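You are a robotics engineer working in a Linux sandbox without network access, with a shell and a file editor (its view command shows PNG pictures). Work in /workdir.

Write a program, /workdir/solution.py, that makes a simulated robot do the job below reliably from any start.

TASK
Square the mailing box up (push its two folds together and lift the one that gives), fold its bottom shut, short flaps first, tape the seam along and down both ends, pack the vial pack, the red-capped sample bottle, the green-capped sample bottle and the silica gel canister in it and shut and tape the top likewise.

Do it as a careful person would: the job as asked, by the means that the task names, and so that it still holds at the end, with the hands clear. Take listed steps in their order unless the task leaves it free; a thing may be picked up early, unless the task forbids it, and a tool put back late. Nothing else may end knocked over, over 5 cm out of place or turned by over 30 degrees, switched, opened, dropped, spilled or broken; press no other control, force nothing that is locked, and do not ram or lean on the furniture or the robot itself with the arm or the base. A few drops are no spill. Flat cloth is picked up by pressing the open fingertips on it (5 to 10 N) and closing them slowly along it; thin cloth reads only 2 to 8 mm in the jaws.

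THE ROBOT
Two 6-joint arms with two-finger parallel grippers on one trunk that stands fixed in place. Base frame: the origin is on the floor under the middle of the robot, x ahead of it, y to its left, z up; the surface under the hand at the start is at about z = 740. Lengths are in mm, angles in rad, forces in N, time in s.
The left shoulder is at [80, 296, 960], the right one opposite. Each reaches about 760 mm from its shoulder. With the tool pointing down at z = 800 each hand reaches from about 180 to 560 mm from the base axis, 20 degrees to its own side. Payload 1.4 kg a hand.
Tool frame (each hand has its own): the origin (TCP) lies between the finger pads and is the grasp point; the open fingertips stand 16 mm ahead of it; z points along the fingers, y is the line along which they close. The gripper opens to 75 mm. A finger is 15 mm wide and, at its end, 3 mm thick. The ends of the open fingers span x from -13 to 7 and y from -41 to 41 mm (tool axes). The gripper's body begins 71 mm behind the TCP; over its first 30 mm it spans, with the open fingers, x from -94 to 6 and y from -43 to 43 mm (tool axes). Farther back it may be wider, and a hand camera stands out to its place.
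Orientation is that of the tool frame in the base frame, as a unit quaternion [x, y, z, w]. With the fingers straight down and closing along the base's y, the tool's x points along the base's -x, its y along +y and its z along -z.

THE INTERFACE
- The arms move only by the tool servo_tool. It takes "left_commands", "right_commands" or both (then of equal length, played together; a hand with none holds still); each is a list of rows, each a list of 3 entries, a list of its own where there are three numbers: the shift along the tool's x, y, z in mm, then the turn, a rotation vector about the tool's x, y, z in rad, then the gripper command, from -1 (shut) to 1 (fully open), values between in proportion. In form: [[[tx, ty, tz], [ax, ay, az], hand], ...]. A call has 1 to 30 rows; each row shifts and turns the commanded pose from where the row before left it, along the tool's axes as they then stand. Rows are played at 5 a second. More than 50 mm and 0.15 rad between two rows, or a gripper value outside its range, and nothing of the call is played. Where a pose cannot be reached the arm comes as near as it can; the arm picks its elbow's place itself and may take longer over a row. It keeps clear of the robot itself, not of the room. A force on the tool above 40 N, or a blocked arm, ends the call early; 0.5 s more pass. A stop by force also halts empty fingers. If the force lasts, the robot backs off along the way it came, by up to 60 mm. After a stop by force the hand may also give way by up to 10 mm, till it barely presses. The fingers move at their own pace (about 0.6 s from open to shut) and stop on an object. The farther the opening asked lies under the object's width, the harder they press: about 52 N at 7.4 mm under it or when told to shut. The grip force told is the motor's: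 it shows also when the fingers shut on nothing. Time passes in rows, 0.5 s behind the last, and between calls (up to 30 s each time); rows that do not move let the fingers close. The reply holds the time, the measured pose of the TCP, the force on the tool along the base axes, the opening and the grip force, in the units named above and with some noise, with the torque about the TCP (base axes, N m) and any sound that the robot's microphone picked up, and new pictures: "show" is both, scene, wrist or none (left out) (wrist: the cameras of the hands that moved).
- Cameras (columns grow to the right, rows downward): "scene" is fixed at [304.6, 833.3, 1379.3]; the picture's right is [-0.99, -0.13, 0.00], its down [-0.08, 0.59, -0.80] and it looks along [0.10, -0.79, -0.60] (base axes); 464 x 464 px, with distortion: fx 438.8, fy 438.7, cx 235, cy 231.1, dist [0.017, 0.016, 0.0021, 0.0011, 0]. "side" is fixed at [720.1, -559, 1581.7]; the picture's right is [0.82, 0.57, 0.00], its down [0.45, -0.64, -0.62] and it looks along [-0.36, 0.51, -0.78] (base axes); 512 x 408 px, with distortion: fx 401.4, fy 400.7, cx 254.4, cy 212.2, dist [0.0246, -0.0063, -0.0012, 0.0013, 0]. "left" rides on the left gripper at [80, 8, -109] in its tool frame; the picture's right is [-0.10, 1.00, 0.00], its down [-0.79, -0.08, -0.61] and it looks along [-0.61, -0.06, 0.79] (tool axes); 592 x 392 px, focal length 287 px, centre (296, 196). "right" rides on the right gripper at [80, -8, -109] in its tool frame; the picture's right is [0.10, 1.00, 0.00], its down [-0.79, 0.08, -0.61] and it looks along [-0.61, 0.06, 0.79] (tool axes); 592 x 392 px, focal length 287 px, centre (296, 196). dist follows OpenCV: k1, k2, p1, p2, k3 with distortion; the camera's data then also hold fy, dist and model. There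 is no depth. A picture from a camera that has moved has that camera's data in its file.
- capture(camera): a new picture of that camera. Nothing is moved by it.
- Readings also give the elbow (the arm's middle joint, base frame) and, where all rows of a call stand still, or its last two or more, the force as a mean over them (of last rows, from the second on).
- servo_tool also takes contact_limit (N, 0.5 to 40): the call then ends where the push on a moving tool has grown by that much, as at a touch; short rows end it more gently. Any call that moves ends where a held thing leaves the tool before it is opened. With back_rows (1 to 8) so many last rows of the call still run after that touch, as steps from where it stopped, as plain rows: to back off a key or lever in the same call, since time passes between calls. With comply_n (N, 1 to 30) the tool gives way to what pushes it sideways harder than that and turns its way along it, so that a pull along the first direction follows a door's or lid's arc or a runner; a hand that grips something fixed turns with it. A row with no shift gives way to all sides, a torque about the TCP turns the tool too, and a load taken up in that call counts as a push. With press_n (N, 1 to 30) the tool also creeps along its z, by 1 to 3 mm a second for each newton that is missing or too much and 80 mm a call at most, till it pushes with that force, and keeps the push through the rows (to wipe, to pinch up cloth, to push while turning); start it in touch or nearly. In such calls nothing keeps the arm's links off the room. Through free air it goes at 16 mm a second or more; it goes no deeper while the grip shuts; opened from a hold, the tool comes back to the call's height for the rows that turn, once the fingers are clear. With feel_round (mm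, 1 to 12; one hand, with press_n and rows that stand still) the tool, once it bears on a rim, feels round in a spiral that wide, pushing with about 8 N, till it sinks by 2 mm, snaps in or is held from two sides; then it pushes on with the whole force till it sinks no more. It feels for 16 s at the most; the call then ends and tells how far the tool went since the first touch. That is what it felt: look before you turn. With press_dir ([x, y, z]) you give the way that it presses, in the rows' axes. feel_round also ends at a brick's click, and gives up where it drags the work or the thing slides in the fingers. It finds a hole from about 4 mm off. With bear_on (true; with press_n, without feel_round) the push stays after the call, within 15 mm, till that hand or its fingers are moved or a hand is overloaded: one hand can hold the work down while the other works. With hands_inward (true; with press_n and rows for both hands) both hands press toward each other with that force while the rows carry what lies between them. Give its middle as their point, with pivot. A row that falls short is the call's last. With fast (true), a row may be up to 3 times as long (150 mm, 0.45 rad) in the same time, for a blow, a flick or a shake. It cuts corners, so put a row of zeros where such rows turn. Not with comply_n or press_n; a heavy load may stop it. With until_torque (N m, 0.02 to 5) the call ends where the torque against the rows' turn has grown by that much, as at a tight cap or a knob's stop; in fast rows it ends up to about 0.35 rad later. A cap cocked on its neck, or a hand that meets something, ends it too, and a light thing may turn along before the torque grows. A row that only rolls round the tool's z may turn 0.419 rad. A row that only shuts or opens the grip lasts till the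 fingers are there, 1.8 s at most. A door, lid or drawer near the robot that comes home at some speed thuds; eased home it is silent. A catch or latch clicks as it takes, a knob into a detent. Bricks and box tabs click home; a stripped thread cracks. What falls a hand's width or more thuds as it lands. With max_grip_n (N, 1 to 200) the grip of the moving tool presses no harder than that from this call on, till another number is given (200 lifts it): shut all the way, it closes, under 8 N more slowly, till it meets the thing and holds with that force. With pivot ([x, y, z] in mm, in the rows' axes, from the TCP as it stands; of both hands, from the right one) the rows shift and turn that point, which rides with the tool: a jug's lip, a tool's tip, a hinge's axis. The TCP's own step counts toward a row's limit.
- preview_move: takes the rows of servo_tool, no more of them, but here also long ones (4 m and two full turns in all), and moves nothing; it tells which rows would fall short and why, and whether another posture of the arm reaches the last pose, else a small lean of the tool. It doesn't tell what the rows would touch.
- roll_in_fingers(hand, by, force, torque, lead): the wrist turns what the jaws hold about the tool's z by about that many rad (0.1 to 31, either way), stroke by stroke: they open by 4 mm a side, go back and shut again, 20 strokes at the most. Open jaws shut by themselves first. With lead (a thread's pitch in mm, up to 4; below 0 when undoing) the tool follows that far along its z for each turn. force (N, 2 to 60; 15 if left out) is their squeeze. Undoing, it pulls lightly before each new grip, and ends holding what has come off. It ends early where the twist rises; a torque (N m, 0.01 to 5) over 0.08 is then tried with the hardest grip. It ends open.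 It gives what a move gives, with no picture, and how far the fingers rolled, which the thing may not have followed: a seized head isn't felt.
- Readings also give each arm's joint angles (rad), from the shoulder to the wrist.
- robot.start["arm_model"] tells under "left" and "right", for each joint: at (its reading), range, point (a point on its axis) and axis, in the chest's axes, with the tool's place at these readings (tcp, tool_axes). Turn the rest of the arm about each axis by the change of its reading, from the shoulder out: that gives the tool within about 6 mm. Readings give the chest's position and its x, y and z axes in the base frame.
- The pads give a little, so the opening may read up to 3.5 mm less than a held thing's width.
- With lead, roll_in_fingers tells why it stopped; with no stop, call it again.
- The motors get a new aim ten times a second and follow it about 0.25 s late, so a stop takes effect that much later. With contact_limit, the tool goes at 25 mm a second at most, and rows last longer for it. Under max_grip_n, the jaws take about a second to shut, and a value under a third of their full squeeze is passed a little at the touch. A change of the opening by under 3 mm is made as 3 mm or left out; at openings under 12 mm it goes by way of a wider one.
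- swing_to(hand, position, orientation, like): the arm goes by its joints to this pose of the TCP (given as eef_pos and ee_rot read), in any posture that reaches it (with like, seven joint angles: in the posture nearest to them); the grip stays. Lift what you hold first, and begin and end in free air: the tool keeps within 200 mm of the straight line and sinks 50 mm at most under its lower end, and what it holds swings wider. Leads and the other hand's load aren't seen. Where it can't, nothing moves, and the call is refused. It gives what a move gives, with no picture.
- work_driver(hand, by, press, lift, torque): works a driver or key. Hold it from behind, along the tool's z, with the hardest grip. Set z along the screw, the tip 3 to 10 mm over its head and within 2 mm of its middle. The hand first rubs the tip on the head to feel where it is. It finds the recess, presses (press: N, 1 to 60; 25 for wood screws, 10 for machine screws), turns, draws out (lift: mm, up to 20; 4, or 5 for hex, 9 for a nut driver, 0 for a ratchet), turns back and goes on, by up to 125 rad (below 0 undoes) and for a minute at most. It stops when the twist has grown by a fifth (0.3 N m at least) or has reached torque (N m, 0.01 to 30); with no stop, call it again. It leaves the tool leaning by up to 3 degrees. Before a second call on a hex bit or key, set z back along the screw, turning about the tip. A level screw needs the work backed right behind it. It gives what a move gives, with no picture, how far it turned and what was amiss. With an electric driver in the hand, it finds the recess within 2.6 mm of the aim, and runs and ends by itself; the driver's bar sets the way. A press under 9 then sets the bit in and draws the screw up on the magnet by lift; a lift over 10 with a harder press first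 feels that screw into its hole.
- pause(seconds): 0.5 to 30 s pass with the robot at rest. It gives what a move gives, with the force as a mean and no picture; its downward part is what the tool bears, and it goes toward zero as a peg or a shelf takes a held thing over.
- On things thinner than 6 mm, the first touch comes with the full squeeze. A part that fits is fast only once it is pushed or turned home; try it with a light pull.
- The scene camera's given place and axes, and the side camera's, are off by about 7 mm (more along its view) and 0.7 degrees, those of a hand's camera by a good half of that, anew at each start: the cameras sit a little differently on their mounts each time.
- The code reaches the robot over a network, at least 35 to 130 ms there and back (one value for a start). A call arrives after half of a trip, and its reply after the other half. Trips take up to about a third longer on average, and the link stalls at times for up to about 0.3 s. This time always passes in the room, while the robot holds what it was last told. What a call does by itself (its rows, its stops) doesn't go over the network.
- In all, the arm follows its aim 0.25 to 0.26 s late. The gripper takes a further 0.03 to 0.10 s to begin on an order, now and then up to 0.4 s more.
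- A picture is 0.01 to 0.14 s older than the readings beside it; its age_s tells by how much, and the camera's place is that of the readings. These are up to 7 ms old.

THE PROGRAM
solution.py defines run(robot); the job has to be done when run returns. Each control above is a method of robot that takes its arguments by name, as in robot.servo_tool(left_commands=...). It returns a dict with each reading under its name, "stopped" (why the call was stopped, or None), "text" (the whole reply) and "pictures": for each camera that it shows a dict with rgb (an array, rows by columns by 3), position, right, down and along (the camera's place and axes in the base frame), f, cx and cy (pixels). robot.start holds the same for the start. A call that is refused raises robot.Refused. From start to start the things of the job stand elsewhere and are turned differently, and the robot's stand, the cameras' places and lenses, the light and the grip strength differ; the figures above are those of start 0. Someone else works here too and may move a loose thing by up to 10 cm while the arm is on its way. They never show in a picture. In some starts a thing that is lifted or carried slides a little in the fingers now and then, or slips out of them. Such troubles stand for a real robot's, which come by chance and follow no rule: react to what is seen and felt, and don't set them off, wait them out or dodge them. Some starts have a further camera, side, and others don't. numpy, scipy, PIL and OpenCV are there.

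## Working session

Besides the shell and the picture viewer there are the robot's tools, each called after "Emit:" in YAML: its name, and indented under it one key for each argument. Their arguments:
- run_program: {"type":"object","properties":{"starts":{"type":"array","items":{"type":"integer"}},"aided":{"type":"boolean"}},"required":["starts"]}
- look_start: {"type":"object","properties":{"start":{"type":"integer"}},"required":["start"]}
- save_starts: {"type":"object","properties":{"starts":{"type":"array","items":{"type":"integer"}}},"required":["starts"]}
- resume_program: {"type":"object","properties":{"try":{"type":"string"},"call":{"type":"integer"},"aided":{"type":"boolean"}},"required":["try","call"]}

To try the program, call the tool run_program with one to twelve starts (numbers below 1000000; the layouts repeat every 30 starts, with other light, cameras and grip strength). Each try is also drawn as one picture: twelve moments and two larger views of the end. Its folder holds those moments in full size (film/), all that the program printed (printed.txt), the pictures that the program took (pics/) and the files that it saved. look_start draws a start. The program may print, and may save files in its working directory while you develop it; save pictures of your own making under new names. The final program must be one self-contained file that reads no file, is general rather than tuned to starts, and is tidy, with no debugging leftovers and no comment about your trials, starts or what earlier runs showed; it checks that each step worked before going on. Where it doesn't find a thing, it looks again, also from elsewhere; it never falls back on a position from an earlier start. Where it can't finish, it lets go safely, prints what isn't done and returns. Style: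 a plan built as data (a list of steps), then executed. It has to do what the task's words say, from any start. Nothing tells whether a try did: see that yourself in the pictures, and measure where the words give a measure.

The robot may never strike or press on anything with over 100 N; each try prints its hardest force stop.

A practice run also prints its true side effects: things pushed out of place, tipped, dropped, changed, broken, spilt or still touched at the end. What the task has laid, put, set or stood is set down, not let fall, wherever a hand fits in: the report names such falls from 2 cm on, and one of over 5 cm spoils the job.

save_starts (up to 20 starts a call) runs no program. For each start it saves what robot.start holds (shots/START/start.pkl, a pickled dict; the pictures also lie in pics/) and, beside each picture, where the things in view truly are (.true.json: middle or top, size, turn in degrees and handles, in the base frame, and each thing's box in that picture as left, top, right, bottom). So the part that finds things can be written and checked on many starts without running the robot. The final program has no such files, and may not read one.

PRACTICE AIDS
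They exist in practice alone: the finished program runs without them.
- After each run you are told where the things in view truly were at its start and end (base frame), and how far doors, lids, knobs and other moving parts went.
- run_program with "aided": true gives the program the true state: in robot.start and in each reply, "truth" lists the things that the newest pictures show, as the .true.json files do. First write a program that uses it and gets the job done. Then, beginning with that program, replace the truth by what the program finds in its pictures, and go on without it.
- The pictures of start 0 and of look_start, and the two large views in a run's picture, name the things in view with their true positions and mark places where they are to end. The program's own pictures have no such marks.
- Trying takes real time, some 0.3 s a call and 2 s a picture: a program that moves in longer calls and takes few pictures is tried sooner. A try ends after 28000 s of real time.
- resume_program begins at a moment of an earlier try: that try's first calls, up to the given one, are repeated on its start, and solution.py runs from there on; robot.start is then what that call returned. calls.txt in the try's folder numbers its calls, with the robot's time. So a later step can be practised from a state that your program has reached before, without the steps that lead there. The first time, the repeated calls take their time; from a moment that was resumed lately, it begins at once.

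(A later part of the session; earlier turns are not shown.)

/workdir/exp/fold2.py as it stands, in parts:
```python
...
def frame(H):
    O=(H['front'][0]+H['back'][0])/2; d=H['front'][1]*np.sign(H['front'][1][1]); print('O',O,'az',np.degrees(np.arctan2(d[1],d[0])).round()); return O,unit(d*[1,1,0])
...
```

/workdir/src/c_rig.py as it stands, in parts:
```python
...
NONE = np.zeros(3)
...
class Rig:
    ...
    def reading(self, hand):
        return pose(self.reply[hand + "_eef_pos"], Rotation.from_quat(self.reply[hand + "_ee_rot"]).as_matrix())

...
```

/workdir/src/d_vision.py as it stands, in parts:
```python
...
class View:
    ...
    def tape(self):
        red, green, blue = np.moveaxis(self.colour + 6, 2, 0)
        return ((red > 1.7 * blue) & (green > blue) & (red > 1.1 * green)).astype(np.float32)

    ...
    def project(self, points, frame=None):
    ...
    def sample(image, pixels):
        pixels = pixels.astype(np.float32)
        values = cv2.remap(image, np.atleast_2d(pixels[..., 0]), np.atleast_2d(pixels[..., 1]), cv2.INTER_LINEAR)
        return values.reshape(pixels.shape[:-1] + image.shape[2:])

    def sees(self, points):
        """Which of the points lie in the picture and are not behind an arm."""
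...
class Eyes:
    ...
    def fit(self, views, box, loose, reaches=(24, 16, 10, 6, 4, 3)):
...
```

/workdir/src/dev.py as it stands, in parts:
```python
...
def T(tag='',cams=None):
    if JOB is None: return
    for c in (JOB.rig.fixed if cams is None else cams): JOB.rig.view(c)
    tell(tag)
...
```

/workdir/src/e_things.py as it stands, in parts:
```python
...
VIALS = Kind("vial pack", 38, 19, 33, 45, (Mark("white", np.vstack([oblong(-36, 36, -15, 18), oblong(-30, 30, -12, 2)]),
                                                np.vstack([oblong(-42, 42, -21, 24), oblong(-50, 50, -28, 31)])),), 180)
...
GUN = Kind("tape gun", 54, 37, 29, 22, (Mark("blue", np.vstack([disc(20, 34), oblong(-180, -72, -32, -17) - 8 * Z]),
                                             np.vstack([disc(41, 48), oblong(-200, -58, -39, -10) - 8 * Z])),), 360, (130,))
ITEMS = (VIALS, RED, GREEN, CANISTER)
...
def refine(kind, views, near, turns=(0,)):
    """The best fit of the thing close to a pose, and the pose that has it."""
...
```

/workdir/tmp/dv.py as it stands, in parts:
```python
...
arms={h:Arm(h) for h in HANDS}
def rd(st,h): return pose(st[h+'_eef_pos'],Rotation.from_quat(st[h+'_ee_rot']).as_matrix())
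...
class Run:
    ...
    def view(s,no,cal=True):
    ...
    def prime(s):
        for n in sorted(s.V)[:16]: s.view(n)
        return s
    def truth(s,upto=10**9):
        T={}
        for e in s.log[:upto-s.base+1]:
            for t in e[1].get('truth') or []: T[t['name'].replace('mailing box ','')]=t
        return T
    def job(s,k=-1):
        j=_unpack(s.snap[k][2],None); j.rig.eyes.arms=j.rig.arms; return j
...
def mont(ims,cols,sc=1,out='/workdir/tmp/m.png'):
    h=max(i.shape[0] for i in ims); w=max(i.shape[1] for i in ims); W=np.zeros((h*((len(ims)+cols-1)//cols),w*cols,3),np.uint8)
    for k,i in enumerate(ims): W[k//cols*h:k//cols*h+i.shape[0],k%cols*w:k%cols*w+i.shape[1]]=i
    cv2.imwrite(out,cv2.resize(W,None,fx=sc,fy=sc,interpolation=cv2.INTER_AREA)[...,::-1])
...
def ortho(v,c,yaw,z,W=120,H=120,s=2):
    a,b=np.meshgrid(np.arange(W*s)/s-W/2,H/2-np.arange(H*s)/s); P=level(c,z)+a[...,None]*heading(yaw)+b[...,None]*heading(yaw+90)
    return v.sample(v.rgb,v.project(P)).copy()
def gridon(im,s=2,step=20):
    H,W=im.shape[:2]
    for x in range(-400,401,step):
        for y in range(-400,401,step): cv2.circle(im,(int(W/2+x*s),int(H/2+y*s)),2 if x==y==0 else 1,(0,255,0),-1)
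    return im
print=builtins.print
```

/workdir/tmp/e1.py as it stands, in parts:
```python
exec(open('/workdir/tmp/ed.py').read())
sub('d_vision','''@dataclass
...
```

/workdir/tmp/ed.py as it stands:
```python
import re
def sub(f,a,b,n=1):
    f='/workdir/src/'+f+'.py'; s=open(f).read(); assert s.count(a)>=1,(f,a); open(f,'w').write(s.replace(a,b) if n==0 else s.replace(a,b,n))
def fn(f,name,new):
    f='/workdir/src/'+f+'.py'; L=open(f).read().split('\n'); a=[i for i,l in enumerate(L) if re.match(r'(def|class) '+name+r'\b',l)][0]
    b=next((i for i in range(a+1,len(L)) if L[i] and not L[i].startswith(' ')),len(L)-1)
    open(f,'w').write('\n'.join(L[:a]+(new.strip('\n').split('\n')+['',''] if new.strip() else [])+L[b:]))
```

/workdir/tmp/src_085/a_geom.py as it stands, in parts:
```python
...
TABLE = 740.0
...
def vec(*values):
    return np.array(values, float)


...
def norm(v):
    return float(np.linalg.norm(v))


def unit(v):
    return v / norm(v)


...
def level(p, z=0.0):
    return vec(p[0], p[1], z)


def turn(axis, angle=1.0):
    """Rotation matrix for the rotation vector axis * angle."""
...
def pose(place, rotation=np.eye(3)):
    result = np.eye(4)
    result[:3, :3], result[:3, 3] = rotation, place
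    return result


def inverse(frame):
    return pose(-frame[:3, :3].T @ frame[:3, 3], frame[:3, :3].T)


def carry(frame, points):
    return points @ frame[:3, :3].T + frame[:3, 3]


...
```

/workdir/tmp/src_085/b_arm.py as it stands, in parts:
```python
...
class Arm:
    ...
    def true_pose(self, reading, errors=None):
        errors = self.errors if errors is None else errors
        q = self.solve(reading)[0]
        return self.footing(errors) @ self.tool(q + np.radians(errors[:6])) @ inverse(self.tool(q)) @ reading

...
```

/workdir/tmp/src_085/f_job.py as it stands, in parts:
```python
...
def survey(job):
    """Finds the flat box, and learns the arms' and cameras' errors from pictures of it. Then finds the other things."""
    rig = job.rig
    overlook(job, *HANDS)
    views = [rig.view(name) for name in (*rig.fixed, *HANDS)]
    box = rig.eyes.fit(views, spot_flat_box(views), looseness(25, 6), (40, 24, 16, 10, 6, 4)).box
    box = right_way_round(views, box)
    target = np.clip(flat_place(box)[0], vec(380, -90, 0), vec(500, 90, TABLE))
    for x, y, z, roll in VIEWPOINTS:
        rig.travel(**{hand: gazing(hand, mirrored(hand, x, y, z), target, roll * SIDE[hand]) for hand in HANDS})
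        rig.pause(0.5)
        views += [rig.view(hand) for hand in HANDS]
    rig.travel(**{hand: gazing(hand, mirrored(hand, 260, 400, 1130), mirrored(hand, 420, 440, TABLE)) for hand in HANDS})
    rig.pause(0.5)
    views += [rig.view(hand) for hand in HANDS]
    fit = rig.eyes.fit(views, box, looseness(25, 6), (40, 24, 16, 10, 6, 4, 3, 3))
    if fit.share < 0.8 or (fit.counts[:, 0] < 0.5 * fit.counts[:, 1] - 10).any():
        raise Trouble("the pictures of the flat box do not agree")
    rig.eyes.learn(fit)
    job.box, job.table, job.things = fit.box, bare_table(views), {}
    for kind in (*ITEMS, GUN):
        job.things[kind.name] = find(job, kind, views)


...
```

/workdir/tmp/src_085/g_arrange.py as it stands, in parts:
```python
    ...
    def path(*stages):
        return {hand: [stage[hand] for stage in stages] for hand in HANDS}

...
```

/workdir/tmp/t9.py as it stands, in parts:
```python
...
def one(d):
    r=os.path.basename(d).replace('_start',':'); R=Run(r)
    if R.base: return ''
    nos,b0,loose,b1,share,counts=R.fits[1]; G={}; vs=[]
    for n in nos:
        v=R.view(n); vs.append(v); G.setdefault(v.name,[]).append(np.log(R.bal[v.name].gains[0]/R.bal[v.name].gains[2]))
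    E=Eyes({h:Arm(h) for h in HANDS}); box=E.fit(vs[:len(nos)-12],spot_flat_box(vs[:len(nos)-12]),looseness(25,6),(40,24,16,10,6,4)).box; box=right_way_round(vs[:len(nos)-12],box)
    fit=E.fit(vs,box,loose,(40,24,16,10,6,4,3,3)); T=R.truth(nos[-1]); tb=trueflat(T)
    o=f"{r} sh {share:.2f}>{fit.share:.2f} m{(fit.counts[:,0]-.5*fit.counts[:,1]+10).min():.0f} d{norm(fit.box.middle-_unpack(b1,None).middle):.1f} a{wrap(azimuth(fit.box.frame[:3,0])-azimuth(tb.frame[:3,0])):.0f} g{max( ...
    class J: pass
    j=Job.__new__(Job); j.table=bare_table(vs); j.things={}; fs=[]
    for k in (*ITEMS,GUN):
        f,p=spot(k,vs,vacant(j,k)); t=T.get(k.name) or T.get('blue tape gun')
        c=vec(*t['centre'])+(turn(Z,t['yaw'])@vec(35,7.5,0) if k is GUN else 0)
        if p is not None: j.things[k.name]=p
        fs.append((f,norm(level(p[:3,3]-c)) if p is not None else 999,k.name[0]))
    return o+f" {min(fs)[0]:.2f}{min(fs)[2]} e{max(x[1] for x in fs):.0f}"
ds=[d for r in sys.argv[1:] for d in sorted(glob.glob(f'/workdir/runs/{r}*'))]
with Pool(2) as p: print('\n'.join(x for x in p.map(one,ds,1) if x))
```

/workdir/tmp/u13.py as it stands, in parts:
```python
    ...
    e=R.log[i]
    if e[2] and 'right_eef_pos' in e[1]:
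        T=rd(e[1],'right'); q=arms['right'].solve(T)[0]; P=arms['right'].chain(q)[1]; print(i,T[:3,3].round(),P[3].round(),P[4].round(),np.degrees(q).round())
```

```bash
cd /workdir; python3 - <<'E'
s=open('tmp/t9.py').read()
s=s.replace("t=T.get(k.name) or T.get('blue tape gun')","t=R.truth(nos[-1]+3).get(k.name if k is not GUN else 'blue tape gun') or dict(centre=[0,0,0],yaw=0)")
s=s.replace("with Pool(2) as p: print('\\n'.join(x for x in p.map(one,ds,1) if x))","""def safe(d):
    try: return one(d)
    except Exception as e: return d[-12:]+repr(e)
with Pool(2) as p:
    for x in p.imap(safe,ds): print(x,flush=True)""")
open('tmp/t9.py','w').write(s)
E
export OMP_NUM_THREADS=1 OPENBLAS_NUM_THREADS=1; nohup python3 tmp/t9.py 085 084 080 079 078_start3 > tmp/o.txt 2>&1 &
cat > tmp/b.py <<'E'
exec(open('/workdir/tmp/dv.py').read())
R=Run('85:125'); ns=[n for n in sorted(R.V) if n>222][:6]; print([(n,R.V[n][1]) for n in ns])
R2=Run('77:17'); n2=[n for n in sorted(R2.V)][-40:]; print([(n,R2.V[n][1]) for n in n2]); print(open(R2.d+'/dev.txt').read()[-1500:])
mont([R.view(n).rgb for n in ns],3,1)
E
python3 tmp/b.py
```

```text
[(224, 'right'), (226, 'right'), (228, 'right'), (230, 'right'), (232, 'right'), (234, 'right')]
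[(581, 'right'), (583, 'right'), (586, 'right'), (588, 'right'), (591, 'right'), (593, 'right'), (600, 'right'), (618, 'side'), (619, 'left'), (622, 'right'), (624, 'right'), (626, 'right'), (628, 'right'), (630, 'right'), (632, 'left'), (634, 'left'), (636, 'left'), (638, 'left'), (645, 'side'), (646, 'left'), (649, 'right'), (651, 'right'), (653, 'right'), (655, 'right'), (657, 'right'), (659, 'left'), (661, 'left'), (663, 'left'), (665, 'left'), (672, 'side'), (673, 'left'), (676, 'right'), (678, 'right'), (680, 'right'), (682, 'right'), (684, 'right'), (686, 'left'), (688, 'left'), (690, 'left'), (692, 'left')]
=90 lw=88 rbf=90 fbf=90 rtf=150 ltf=155 ftf=-3
[542 t1048] top: fold the short fl box [401. -10. 792.] az108 sh92 fl[-2. 92.  1. 92.] err[ 7. -3. -0.] -0.4 bbf=90 lbf=90 lw=88 rbf=90 fbf=90 rtf=91 ltf=94 ftf=-3
[551 t1078] rolled box [ 427. -131.  792.] az114 sh92 fl[-2. 92. -0. 92.] err[ 7. -5. -0.] -1.0 bbf=90 lbf=90 lw=88 rbf=90 fbf=90 rtf=91 ltf=94 ftf=81
[557 t1090] top: fold the far long box [ 424. -130.  792.] az113 sh93 fl[46. 92.  1. 92.] err[ 6. -3. -0.] -0.4 bbf=90 lbf=90 lw=88 rbf=90 fbf=90 rtf=91 ltf=94 ftf=47
[567 t1123] rolled box [ 414. -140.  792.] az120 sh92 fl[45. 92.  1. 92.] err[12.  1. -0.] -0.3 bbf=90 lbf=90 lw=88 rbf=90 fbf=90 btf=82 rtf=91 ltf=94 ftf=47
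[573 t1132] top: fold the near lon box [ 421. -137.  792.] az121 sh92 fl[46. 92. 47. 92.] err[ 5. -2. -0.] -0.6 bbf=90 lbf=90 lw=88 rbf=90 fbf=90 btf=48 rtf=91 ltf=94 ftf=47
[608 t1208] held box [ 421. -137.  792.] az121 sh92 fl[90. 92. 90. 92.] err[ 5. -2. -0.] -0.6 bbf=90 lbf=90 lw=88 rbf=90 fbf=90 btf=90 rtf=91 ltf=94 ftf=90
  !stop 609 stopped in row 6 (right hand): the held thing left the tool; the commanded pose is now the measured one
top: tape the seam: a move was cut short (stopped in row 6 (right hand): the held thing left the tool; the commanded pose is now the measured one)
top: tape the seam: the tape gun is not in sight
top: tape the seam: the tape gun is not in sight
top: tape the seam: the tape gun is not in sight
Not done: top: tape the seam; put the tape gun back
real 2970 s 147 pics
```

View /workdir/tmp/m.png

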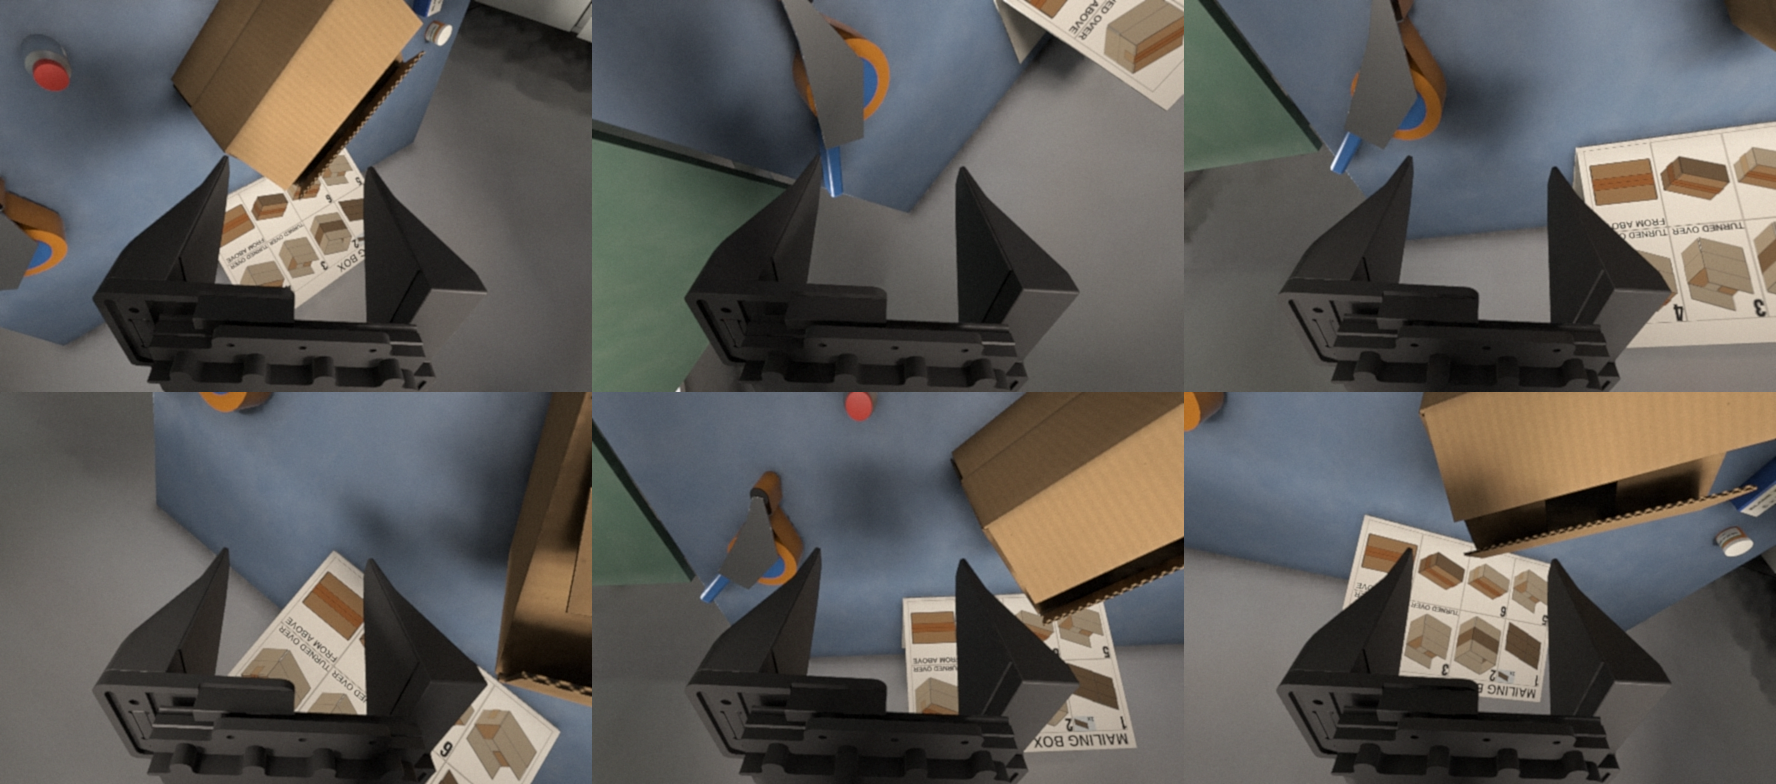

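```bash
cd /workdir; cat > tmp/b.py <<'E'
exec(open('/workdir/tmp/dv.py').read())
def gih(R,j,n):
    r=R.log[n-R.base][1]; t=[t for t in r.get('truth') or [] if 'gun' in t['name']]
    if not t or 'right_eef_pos' not in r: return None
    t=t[0]; tool=j.rig.arms['right'].true_pose(rd(r,'right')); c=carry(inverse(tool),vec(*t['centre'])); h=carry(inverse(tool),vec(*t['handles'][0]))
    return f"{n} c{c.round()} h{h.round()} w{r['right_width']:.1f} g{r['right_grip_force']:.0f} T{r['right_ft_torque']}"
for r,a,b in (('85:125',205,216),('77:17',600,610)):
    R=Run(r); j=R.job(2); print(r)
    for n in range(a,b): print(' ',gih(R,j,n))
    print(R.log[b-1][1]['text'][:700])
for d in sorted(glob.glob('/workdir/runs/08[045]_*')):
    R=Run(os.path.basename(d).replace('_start',':')); j=R.job(min(2,len(R.snap)-1)); import re
    t=open(d+'/dev.txt').read()
    for m in re.findall(r'\[(\d+) t\d+\] held',t)[:1]: print(d[-12:],gih(R,j,int(m)),'|',gih(R,j,int(m)+1))
    for l in t.split('\n'):
        if 'left the tool' in l and '!stop' in l: print('    ',l[:60])
E
python3 tmp/b.py; sed -n 205,216p runs/085_start125/calls.txt | cut -c1-200
```

```text
85:125
  205 c[ 64. -23.  -1.] h[-30.  -4.  -1.] w21.8 g56 T[0.04, 0.1, -0.01]
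  None
  207 c[ 62. -22.   1.] h[-31.  -2.   0.] w21.8 g56 T[-0.41, -0.01, 0.02]
  208 c[ 62. -13.  -2.] h[-32.   3.  -2.] w21.8 g56 T[0.17, -0.16, 0.05]
  209 c[ 61. -14.  -2.] h[-32.   4.  -3.] w21.8 g56 T[0.18, -0.14, -0.03]
  210 c[ 61. -14.  -2.] h[-32.   4.  -3.] w21.8 g56 T[0.15, -0.14, -0.04]
  211 c[ 61. -14.  -2.] h[-32.   4.  -3.] w21.8 g56 T[0.16, -0.13, 0.0]
  212 c[ 62. -13.  -3.] h[-32.   4.  -3.] w21.8 g55 T[0.15, -0.15, 0.03]
  213 c[ 62. -13.  -3.] h[-31.   4.  -3.] w21.8 g56 T[0.19, -0.17, 0.0]
  214 c[ 62. -13.  -3.] h[-31.   4.  -3.] w21.8 g56 T[0.16, -0.14, -0.02]
  None
time_s: 455.9
left_eef_pos: [406.1, -48.2, 950.8]
left_ee_rot: [0.427, 0.877, -0.086, 0.202]
left_contact_force: [-1.3, 1.1, 3.4]
left_ft_torque: [-0.06, -0.02, 0.05]
left_width: 75.0
left_grip_force: 0.1
left_joint angles: [0.789, 0.632, 0.0, 1.124, 0.946, 1.545, -0.11]
left_elbow: [184.0, 175.0, 1172.8]
right_eef_pos: [533.1, -432.1, 1127.2]
right_ee_rot: [-0.114, 0.777, 0.173, 0.594]
right_contact_force: [-0.1, 0.4, 0.4]
right_ft_torque: [-0.01, -0.02, 0.0]
right_width: 0.0
right_grip_force: 38.7
right_joint angles: [-0.536, 0.202, 0.0, 1.534, 0.234, 0.644, -0.188]
right_elbow: [122.9, -337.1, 1218.9]
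right joints allow a turn about the tool's z of: [2.269, -1.745]
chest position: [-0.0, 
77:17
  None
  601 c[ 56. -13.   4.] h[-38.   3.   3.] w21.8 g53 T[-0.37, 0.0, -0.04]
  602 c[ 59. -21.   3.] h[-35.  -5.   2.] w21.8 g53 T[0.08, -0.12, -0.12]
  603 c[ 58. -21.   2.] h[-35.  -5.   2.] w21.8 g52 T[0.05, -0.13, -0.03]
  604 c[ 59. -21.   3.] h[-35.  -5.   2.] w21.8 g53 T[0.08, -0.13, -0.03]
  605 c[ 58. -21.   2.] h[-35.  -5.   1.] w21.8 g53 T[0.12, -0.11, 0.0]
  606 c[ 58. -21.   2.] h[-35.  -5.   0.] w21.8 g53 T[0.11, -0.13, -0.03]
  607 c[ 58. -21.   2.] h[-35.  -5.   0.] w21.8 g53 T[0.08, -0.12, -0.04]
  608 c[ 59. -20.   2.] h[-35.  -5.   1.] w21.8 g53 T[0.09, -0.14, -0.05]
  609 c[ 251. -222.    9.] h[ 225. -311.   27.] w0.0 g39 T[-0.03, -0.02, -0.05]
time_s: 1210.6
left_eef_pos: [400.1, -108.6, 874.5]
left_ee_rot: [0.48, 0.839, -0.119, 0.226]
left_contact_force: [-1.1, 2.1, 3.9]
left_ft_torque: [-0.05, -0.02, 0.01]
left_width: 75.0
left_grip_force: 0.4
left_joint angles: [0.867, 0.768, 0.0, 1.222, 0.641, 1.503, -0.154]
left_elbow: [191.0, 145.1, 1150.1]
right_eef_pos: [565.8, -458.2, 1085.5]
right_ee_rot: [-0.059, 0.735, 0.221, 0.639]
right_contact_force: [-0.3, 0.2, 0.2]
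right_ft_torque: [-0.03, -0.02, -0.05]
right_width: 0.0
right_grip_force: 39.3
right_joint angles: [-0.572, 0.353, 0.0, 1.674, -0.298, 0.592, 0.122]
right_elbow: [153.0, -360.1, 1207.9]
right joints allow a turn about the tool's z of: [1.92, -2.094]
chest position: [-0.
/080_start51 231 c[ 59. -17.  -8.] h[-34.  -1.  -8.] w21.8 g56 T[0.14, -0.12, 0.0] | 232 c[ 60. -20.  -8.] h[-35.  -4.  -9.] w21.8 g56 T[-0.1, 0.0, -0.05]
/080_start57 218 c[ 62. -17.  -6.] h[-31.  -1.  -6.] w21.8 g52 T[0.15, -0.14, -0.04] | 219 c[ 60. -21.  -8.] h[-34.  -4. -10.] w21.8 g52 T[-0.11, -0.17, -0.01]
/080_start59 258 c[ 63. -17.  -5.] h[-31.  -1.  -6.] w21.9 g56 T[0.12, -0.15, -0.02] | 259 c[ 60. -18.  -8.] h[-34.  -3.  -9.] w21.9 g56 T[-0.11, -0.07, -0.05]
       !stop 54 stopped in row 6 (right hand): the held thing lef
/080_start61 211 c[ 60. -21.   4.] h[-33.  -5.   4.] w21.8 g56 T[0.08, -0.14, 0.01] | 212 c[ 58. -28.   1.] h[-36. -12.  -0.] w21.8 g57 T[-0.08, -0.05, -0.05]
/080_start62 236 c[ 60. -18.  -7.] h[-33.  -2.  -8.] w21.9 g53 T[0.11, -0.09, -0.01] | 237 c[ 60. -19.  -8.] h[-34.  -3. -10.] w21.9 g53 T[-0.09, -0.02, -0.03]
/080_start64 204 c[ 62. -15.  -6.] h[-32.   2.  -7.] w21.9 g54 T[0.13, -0.16, -0.08] | 205 c[ 62. -19.  -8.] h[-32.  -3. -10.] w21.9 g54 T[-0.08, -0.04, 0.01]
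/080_start65 212 c[ 59. -12.  -2.] h[-34.   6.  -3.] w21.8 g56 T[0.12, -0.12, -0.03] | 213 c[ 60. -15.  -2.] h[-33.   2.  -2.] w21.8 g56 T[-0.12, 0.03, -0.05]
/080_start66 200 c[ 59. -19.   5.] h[-35.  -3.   4.] w21.8 g54 T[0.09, -0.13, -0.05] | 201 c[ 59. -23.   2.] h[-34.  -8.   2.] w21.8 g54 T[-0.13, -0.03, -0.14]
/080_start68 201 c[ 63. -18.  -4.] h[-31.  -2.  -5.] w21.8 g52 T[0.1, -0.12, -0.03] | 202 c[ 60. -22.  -8.] h[-34.  -6.  -9.] w21.8 g52 T[-0.15, -0.07, -0.03]
/080_start70 237 c[ 58. -16.  -2.] h[-36.   1.  -3.] w21.8 g53 T[0.14, -0.12, -0.02] | 238 c[ 56. -18.  -3.] h[-37.  -2.  -4.] w21.8 g53 T[-0.08, 0.01, -0.09]
       !stop 113 stopped in row 9 (right hand): the held thing le
       !stop 395 stopped in row 1 (left hand): the held thing lef
/080_start71 215 c[ 62. -20.  -4.] h[-32.  -5.  -5.] w21.8 g59 T[0.17, -0.09, -0.04] | 216 c[ 58. -22.  -7.] h[-35.  -6.  -9.] w21.8 g59 T[-0.09, -0.02, -0.06]
/080_start72 217 c[ 57. -15.   3.] h[-37.   2.   2.] w21.7 g52 T[0.12, -0.14, -0.04] | 218 c[ 59. -21.   3.] h[-35.  -4.   0.] w21.7 g52 T[-0.09, 0.0, -0.03]
084_start103 264 c[ 57. -18.   6.] h[-36.  -2.   0.] w21.8 g55 T[0.16, -0.05, -0.03] | 265 c[ 55. -21.   5.] h[-38.  -6.  -2.] w21.8 g56 T[-0.15, 0.07, -0.04]
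084_start105 218 c[ 57. -21.   1.] h[-37.  -4.   1.] w22.0 g56 T[0.12, -0.12, -0.04] | 219 c[ 55. -28.  -1.] h[-39. -10.  -2.] w22.0 g55 T[-0.13, -0.02, -0.04]
084_start106 204 c[ 59. -19.   2.] h[-35.  -4.   1.] w21.8 g58 T[0.15, -0.15, -0.07] | 205 c[ 59. -26.  -1.] h[-35. -11.  -2.] w21.8 g58 T[-0.07, -0.02, -0.01]
084_start107 229 c[ 54. -20.   4.] h[-40.  -3.   3.] w21.8 g52 T[0.11, -0.12, -0.04] | 230 c[ 53. -24.   3.] h[-41.  -7.   2.] w21.8 g53 T[-0.11, -0.04, -0.06]
084_start108 225 c[ 62. -19.  -3.] h[-32.  -2.  -4.] w21.8 g51 T[0.17, -0.12, -0.04] | 226 c[ 58. -24.  -6.] h[-35.  -8.  -8.] w21.8 g51 T[-0.1, -0.01, -0.04]
084_start109 218 c[ 58. -15.  -1.] h[-36.   2.  -2.] w21.8 g54 T[0.15, -0.07, -0.02] | 219 c[ 59. -18.  -3.] h[-34.  -2.  -4.] w21.8 g54 T[-0.14, -0.05, -0.04]
084_start110 224 c[ 58. -18.   2.] h[-35.  -3.   1.] w21.8 g55 T[0.11, -0.16, -0.04] | 225 c[ 58. -24.  -1.] h[-35.  -8.  -2.] w21.8 g55 T[-0.11, -0.01, -0.04]
084_start112 200 c[ 60. -17.  -3.] h[-34.  -1.  -4.] w21.8 g55 T[0.12, -0.12, -0.04] | 201 c[ 60. -23.  -6.] h[-34.  -7.  -7.] w21.8 g55 T[-0.09, -0.02, -0.02]
084_start113 249 c[ 63. -15.  -4.] h[-31.   1.  -6.] w21.8 g53 T[0.16, -0.09, -0.04] | 250 c[ 61. -14.  -4.] h[-32.   2.  -6.] w21.8 g53 T[-0.13, -0.11, -0.01]
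084_start114 191 c[ 65. -20.  -9.] h[-29.  -5. -11.] w21.8 g60 T[0.13, -0.14, -0.03] | 192 c[ 62. -22. -12.] h[-32.  -6. -14.] w21.8 g60 T[-0.1, -0.05, -0.02]
084_start116 231 c[ 56. -19.   1.] h[-37.  -2.   1.] w21.8 g54 T[0.09, -0.14, -0.02] | 232 c[ 59. -22.   1.] h[-35.  -5.   1.] w21.8 g54 T[-0.11, -0.03, -0.05]
/084_start97 221 c[ 64. -18.  -4.] h[-30.  -3.  -5.] w21.7 g60 T[0.12, -0.13, -0.01] | 222 c[ 62. -21.  -5.] h[-33.  -6.  -7.] w21.7 g60 T[-0.08, -0.02, -0.06]
085_start120 217 c[ 63. -18.  -7.] h[-30.  -2.  -8.] w21.8 g52 T[0.16, -0.15, 0.02] | 218 c[ 60. -21.  -9.] h[-33.  -5. -11.] w21.8 g52 T[-0.1, -0.01, -0.07]
085_start122 214 c[ 64. -13.  -5.] h[-29.   3.  -5.] w21.7 g53 T[0.12, -0.07, -0.04] | 215 c[ 65. -15.  -5.] h[-29.   1.  -6.] w21.7 g53 T[-0.11, -0.01, -0.03]
085_start123 223 c[ 63. -18.  -5.] h[-31.  -2.  -6.] w21.9 g60 T[0.11, -0.13, -0.04] | 224 c[ 60. -20.  -6.] h[-34.  -4.  -7.] w21.9 g60 T[-0.09, -0.03, 0.0]
085_start125 214 c[ 62. -13.  -3.] h[-31.   4.  -3.] w21.8 g56 T[0.16, -0.14, -0.02] | None
       !stop 215 stopped in row 5 (right hand): the held thing le
085_start130 220 c[ 58. -19.  -5.] h[-35.  -3.  -5.] w21.8 g53 T[0.12, -0.15, 0.0] | 221 c[ 55. -22.  -6.] h[-39.  -5.  -8.] w21.8 g53 T[-0.08, 0.02, -0.09]
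085_start134 223 c[ 56. -18.   1.] h[-38.  -3.   1.] w21.8 g56 T[0.12, -0.11, 0.0] | 224 c[ 58. -22.   1.] h[-36.  -7.   0.] w21.8 g56 T[-0.08, -0.02, -0.08]
085_start137 219 c[ 57. -16.   9.] h[-37.   0.   8.] w21.8 g53 T[0.08, -0.15, -0.04] | 220 c[ 63. -22.  12.] h[-31.  -5.   7.] w21.8 g53 T[-0.17, -0.01, -0.06]
       !stop 353 stopped in row 6 (right hand): the held thing le
085_start141 247 c[ 59. -13.  -5.] h[-34.   2.  -4.] w21.8 g56 T[0.15, -0.12, -0.04] | 248 c[ 63. -18.  -4.] h[-31.  -2.  -5.] w21.8 g56 T[-0.02, -0.03, 0.07]
085_start145 202 c[ 52. -12.  -2.] h[-42.   4.  -3.] w21.8 g53 T[0.18, -0.1, -0.01] | 203 c[ 55. -16.  -2.] h[-39.  -0.  -2.] w21.8 g53 T[-0.13, -0.16, -0.03]
085_start146 230 c[ 60. -18.   1.] h[-35.  -3.  -0.] w21.9 g54 T[0.12, -0.12, -0.01] | 231 c[ 59. -19.   2.] h[-35.  -4.   0.] w21.9 g54 T[-0.11, -0.05, -0.05]
085_start149 220 c[ 57. -17.  -4.] h[-37.  -2.  -5.] w21.8 g56 T[0.1, -0.12, -0.04] | 221 c[ 55. -21.  -7.] h[-39.  -6.  -9.] w21.8 g56 T[-0.11, -0.04, -0.03]
205 434.1 s servo_tool
206 434.2 s capture
207 437.1 s servo_tool
208 442.0 s servo_tool
209 445.0 s servo_tool
210 446.6 s servo_tool
211 448.8 s servo_tool
212 450.6 s servo_tool
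213 452.4 s servo_tool
214 453.8 s servo_tool
215 455.9 s servo_tool
216 457.5 s pause
```

```bash
cd /workdir; sleep 420; cat tmp/o.txt
```

```text
085:120 sh 0.99>0.99 m34 d0.4 a-0 g0.00 0.71g e5
085:122 sh 0.96>0.96 m22 d0.1 a-1 g0.00 0.68s e16
085:123 sh 0.99>0.99 m26 d0.4 a-0 g0.00 0.76g e7
085:125 sh 0.98>0.98 m20 d0.1 a-1 g0.00 0.66g e8
085:129 sh 0.55>0.97 m1 d3.7 a0 g0.00 0.67g e5
085:130 sh 0.99>0.99 m20 d0.7 a0 g0.00 0.68g e5
085:134 sh 0.97>0.97 m10 d0.3 a-0 g0.01 0.56g e5
085:137 sh 0.98>0.98 m21 d0.3 a-0 g0.00 0.52s e14
085:141 sh 0.98>0.98 m43 d0.2 a-0 g0.00 0.69s e13
085:145 sh 0.98>0.98 m38 d0.3 a0 g0.00 0.75r e10
085:146 sh 0.96>0.96 m10 d0.1 a0 g0.00 0.62g e7
085:149 sh 0.98>0.98 m36 d0.6 a-0 g0.00 0.80s e6
084:103 sh 0.98>0.98 m44 d0.4 a-0 g0.01 0.75t e6
084:105 sh 0.97>0.97 m28 d0.2 a0 g0.00 0.65g e10
084:106 sh 0.98>0.98 m43 d0.2 a-0 g0.00 0.75g e11
084:107 sh 0.98>0.98 m21 d0.2 a0 g0.00 0.51s e12
084:108 sh 0.95>0.96 m40 d0.6 a0 g0.00 0.71g e5
084:109 sh 0.98>0.98 m32 d0.1 a-0 g0.01 0.75t e7
084:110 sh 0.96>0.96 m12 d0.1 a-0 g0.00 0.63g e10
084:112 sh 0.97>0.97 m26 d0.2 a-0 g0.00 0.74t e8
084:113 sh 0.97>0.97 m28 d0.3 a-0 g0.00 0.77s e5
084:114 sh 0.97>0.98 m26 d0.2 a-0 g0.00 0.67g e12
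084:116 sh 0.96>0.96 m10 d0.2 a0 g0.00 0.63g e9
084:97 sh 0.98>0.98 m36 d0.1 a0 g0.02 0.57g e6
080:51 sh 0.96>0.96 m44 d0.1 a-0 g0.00 0.66s e10
080:57 sh 0.98>0.98 m41 d0.2 a0 g0.00 0.75g e4
080:59 sh 0.99>0.99 m34 d0.7 a-0 g0.00 0.80s e5
080:61 sh 0.98>0.98 m52 d0.2 a0 g0.00 0.72g e12
080:62 sh 0.96>0.97 m24 d0.3 a-1 g0.00 0.67g e10
080:64 sh 0.98>0.98 m44 d0.5 a0 g0.00 0.82g e11
080:65 sh 0.98>0.98 m22 d0.3 a-0 g0.00 0.66g e9
080:66 sh 0.98>0.98 m42 d0.1 a-0 g0.00 0.74s e8
080:68 sh 0.97>0.97 m34 d0.1 a0 g0.00 0.69g e4
080:70 sh 0.96>0.96 m18 d0.1 a0 g0.00 0.69g e4
080:71 sh 0.98>0.98 m40 d0.0 a-0 g0.00 0.74g e8
080:72 sh 0.98>0.98 m36 d0.3 a-1 g0.01 0.63s e8
079:36 sh 0.98>0.98 m42 d0.4 a-0 g0.00 0.68s e5
079:38 sh 0.97>0.97 m37 d0.2 a-0 g0.00 0.68g e3
079:48 sh 0.96>0.96 m37 d0.1 a0 g0.02 0.63g e4
079:49 sh 0.99>0.99 m34 d0.0 a-0 g0.00 0.76t e8
```

```bash
cd /workdir; tail -n +41 tmp/o.txt; python3 - <<'E'
exec(open('/workdir/tmp/ed.py').read())
sub('f_job','''    if fit.share < 0.8 or (fit.counts[:, 0] < 0.5 * fit.counts[:, 1] - 10).any():''','''    if fit.share < 0.88 - 0.03 * job.attempt:''')
E
cat > tmp/t10.py <<'E'
exec(open('/workdir/tmp/dv.py').read())
from multiprocessing import Pool
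import re
def one(d):
    r=os.path.basename(d).replace('_start',':'); R=Run(r).prime(); t=open(d+'/dev.txt').read(); D=[]; W=[]
    for n,h,f in re.findall(r'\[(\d+) t\d+\] look (\d+) ([-\d.]+)',t):
        n=int(n); v=R.view(n); T=R.truth(n); tool=v.reading[:3,3]
        ks=[(k,T[k.name if k is not GUN else 'blue tape gun']) for k in ((GUN,) if h=='130' else ITEMS) if k is GUN or k.name in T]
        k,tt=min(ks,key=lambda x:norm(level(vec(*x[1]['centre'])-tool)))
        c=vec(*tt['centre'])+(turn(Z,tt['yaw'])@vec(35,7.5,0) if k is GUN else 0); p=pose(level(c,TABLE),turn(Z,tt.get('yaw',0)))
        g=max(refine(k,[v],p@pose(NONE,turn(Z,a)),np.arange(-15,16,5))[0] for a in ((0,180) if k is VIALS else (0,))); D.append((g-float(f),g,k.name[0],n))
    for n,w in re.findall(r'\[(\d+) t\d+\] lane \S+ seam \S+ \S+ roller \S+ (\d+)',t):
        v=R.view(int(n)); R.nobal=1; B=R.bal; R.bal={}; u=R.view(int(n)); R.bal=B; R.nobal=0
        W.append((int(w),int(v.tape().sum()/100),int(u.tape().sum()/100)))
    return f"{r} g{np.log(R.bal['left'].gains[0]/R.bal['left'].gains[2]):.2f} worst d{min(D)[0]:.2f}{min(D)[2:]} low {min(x[1] for x in D):.2f} {W}"
ds=[d for r in sys.argv[1:] for d in sorted(glob.glob(f'/workdir/runs/{r}*'))]
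def safe(d):
    try: return one(d)
    except Exception as e: return d[-12:]+repr(e)
with Pool(2) as p:
    for x in p.imap(safe,ds): print(x,flush=True)
E
export OMP_NUM_THREADS=1 OPENBLAS_NUM_THREADS=1; pkill -f t9.py; timeout 500 python3 tmp/t10.py 085 080_start59 080_start65 080_start70 084_start113
```

```text
079:50 sh 0.96>0.95 m46 d0.1 a0 g0.00 0.70g e9
079:51 sh 0.97>0.97 m40 d0.1 a-0 g0.01 0.67s e9
085:120 g0.02 worst d-0.03('s', 82) low 0.56 [(49, 1075, 1058), (49, 1065, 1048)]
085:122 g-0.02 worst d-0.05('g', 66) low 0.56 [(49, 987, 1021), (50, 979, 997)]
085:123 g-0.02 worst d-0.02('s', 84) low 0.56 [(46, 827, 953), (50, 956, 1049), (51, 1038, 1085)]
085:125 g-0.00 worst d-0.02('g', 68) low 0.57 []
085_start129ValueError('min() iterable argument is empty')
085:130 g0.08 worst d-0.01('g', 65) low 0.56 [(51, 992, 453), (52, 1006, 371)]
085:134 g-0.07 worst d-0.01('r', 343) low 0.54 [(50, 1071, 1108), (54, 1080, 1122)]
085:137 g0.08 worst d-0.03('g', 400) low 0.57 [(54, 1020, 376), (54, 1024, 366)]
085:141 g0.01 worst d-0.01('g', 67) low 0.56 [(49, 1022, 1008), (51, 1001, 982)]
085:145 g0.10 worst d-0.02('g', 352) low 0.57 [(49, 1006, 95), (50, 1019, 125)]
085:146 g-0.03 worst d-0.02('g', 374) low 0.53 [(50, 985, 1002), (54, 975, 987)]
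085:149 g-0.02 worst d-0.02('s', 84) low 0.56 [(52, 1039, 1052), (54, 1004, 1029)]
080:59 g0.19 worst d-0.57('r', 473) low 0.08 [(42, 761, 39)]
080:65 g-0.07 worst d-0.01('t', 483) low 0.57 [(55, 998, 1041), (55, 1020, 1061)]
080:70 g0.04 worst d-0.03('t', 224) low 0.54 [(55, 987, 954), (56, 997, 946)]
084:113 g-0.01 worst d-0.02('r', 52) low 0.57 [(47, 704, 724), (49, 923, 961)]
```

```bash
cd /workdir; cat > tmp/b.py <<'E'
exec(open('/workdir/tmp/dv.py').read())
R=Run('79:58'); ns=sorted(R.V)[:16]; print([(n,R.V[n][1]) for n in ns]); T=R.truth(30)
for k,t in T.items():
    if 'flap' not in k: print(k,t['centre'],t.get('yaw'),t.get('size'))
vs=[R.view(n) for n in ns]
acc=0;cnt=1e-6
a,b=np.meshgrid(np.arange(800,-800,-2.),np.arange(1000,-200,-2.)); P=np.dstack([b,a,0*a+TABLE])
for v in vs:
    px=v.project(P); s=v.sees(P[::4,::4]).repeat(4,0).repeat(4,1)*(((P-v.frame[:3,3])@v.frame[:3,2])>0); w=s*(unit(v.frame[:3,3]-vec(400,0,TABLE))[2]**2)
    acc=acc+v.sample(v.colour,px)*w[...,None]; cnt=cnt+w
im=(acc/cnt[...,None]).astype(np.uint8).copy()
for x in range(-200,1000,100):
    for y in range(-800,800,100): cv2.circle(im,((800-y)//2,(1000-x)//2),3 if x%500==0 and y%500==0 else 1,(0,255,0),-1)
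mont([im,cv2.resize(vs[0].rgb,None,fx=1.3,fy=1.3)],2,1)
E
python3 tmp/b.py
```

```text
[(2, 'scene'), (3, 'side'), (4, 'left'), (5, 'right'), (8, 'left'), (9, 'right'), (12, 'left'), (13, 'right'), (16, 'left'), (17, 'right'), (20, 'left'), (21, 'right'), (24, 'left'), (25, 'right'), (28, 'left'), (29, 'right')]
mailing box [249.0, -208.0, 742.0] -140.0 [240.0, 101.0, 4.0]
vial pack [472.0, 11.0, 759.0] -5.0 [80.0, 45.0, 38.0]Traceback (most recent call last):
  File "/workdir/tmp/b.py", line 4, in <module>
    if 'flap' not in k: print(k,t['centre'],t.get('yaw'),t.get('size'))
                                ~^^^^^^^^^^
KeyError: 'centre'
```

View /workdir/tmp/m.png

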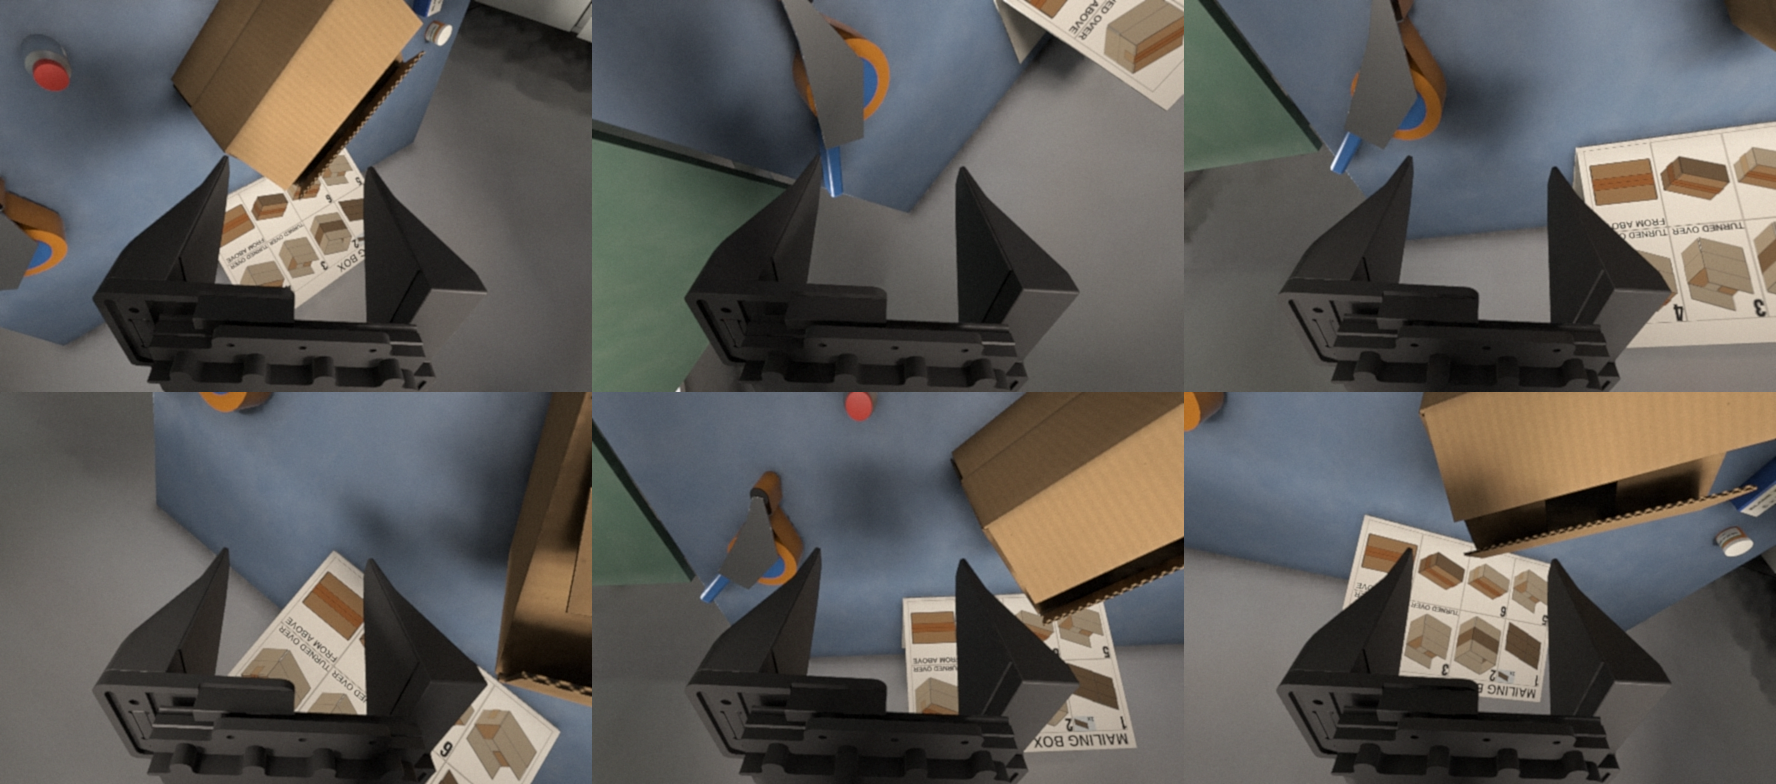

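```bash
cd /workdir; sed -i "s/t\['centre'\],t.get('yaw')/t.get('centre'),t.get('top'),t.get('yaw')/" tmp/b.py; python3 tmp/b.py
```

```text
[(2, 'scene'), (3, 'side'), (4, 'left'), (5, 'right'), (8, 'left'), (9, 'right'), (12, 'left'), (13, 'right'), (16, 'left'), (17, 'right'), (20, 'left'), (21, 'right'), (24, 'left'), (25, 'right'), (28, 'left'), (29, 'right')]
mailing box [249.0, -208.0, 742.0] None -140.0 [240.0, 101.0, 4.0]
vial pack [472.0, 11.0, 759.0] None -5.0 [80.0, 45.0, 38.0]
inside None [220.0, -174.0, 828.0] -140.0 [228.0, 158.0]
red-capped sample bottle [61.0, -519.0, 775.0] None -11.0 [38.0, 38.0, 70.0]
green-capped sample bottle [503.0, -173.0, 775.0] None -50.0 [38.0, 38.0, 70.0]
silica gel canister [356.0, -2.0, 761.0] None 9.0 [44.0, 44.0, 42.0]
back wall [119.0, -318.0, 752.0] None None None
left wall [276.0, -186.0, 749.0] None None None
packing leaflet [460.0, -456.0, 873.0] None -128.0 [420.0, 193.0, 265.0]
```

View /workdir/tmp/m.png

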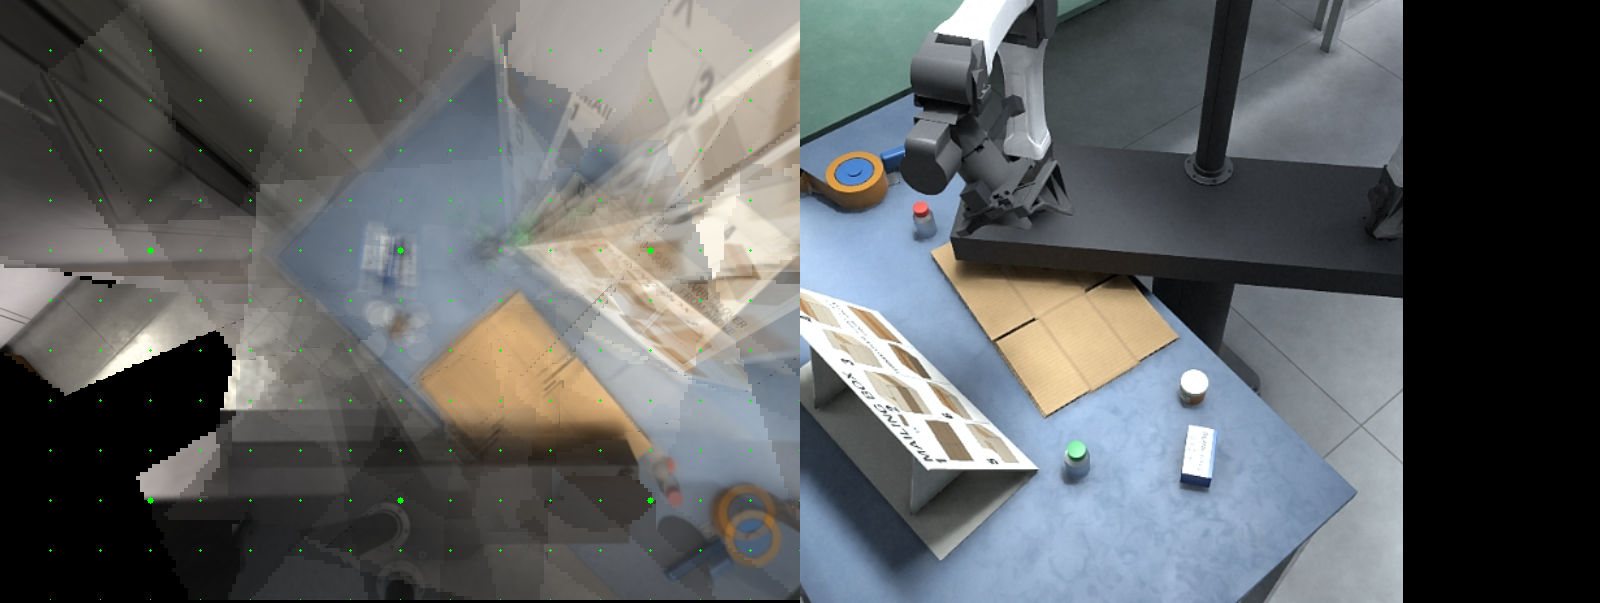

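```bash
cd /workdir; cat > tmp/b.py <<'E'
exec(open('/workdir/tmp/dv.py').read())
ims=[]
for r,ns,c in (('85:125',[226,228,232],vec(530,-530,0)),('77:17',[622,624,626,628,630],vec(530,-450,0))):
    R=Run(r).prime(); print(R.truth(ns[-1])['blue tape gun'])
    for n in ns:
        ims.append(gridon(ortho(R.view(n),c,-90,TABLE+56,400,400,1),1,50))
mont(ims,4,1)
E
python3 tmp/b.py
```

```text
{'name': 'blue tape gun', 'centre': [578.0, -556.0, 767.0], 'size': [307.0, 125.0, 58.0], 'yaw': 133.0, 'tilt': 176, 'foot_top_z': [727.0, 808.0], 'handles': [[630.0, -636.0, 761.0]]}
{'name': 'blue tape gun', 'centre': [600.0, -580.0, 767.0], 'size': [307.0, 125.0, 58.0], 'yaw': 135.0, 'tilt': 176, 'foot_top_z': [727.0, 808.0], 'handles': [[653.0, -658.0, 761.0]]}
```

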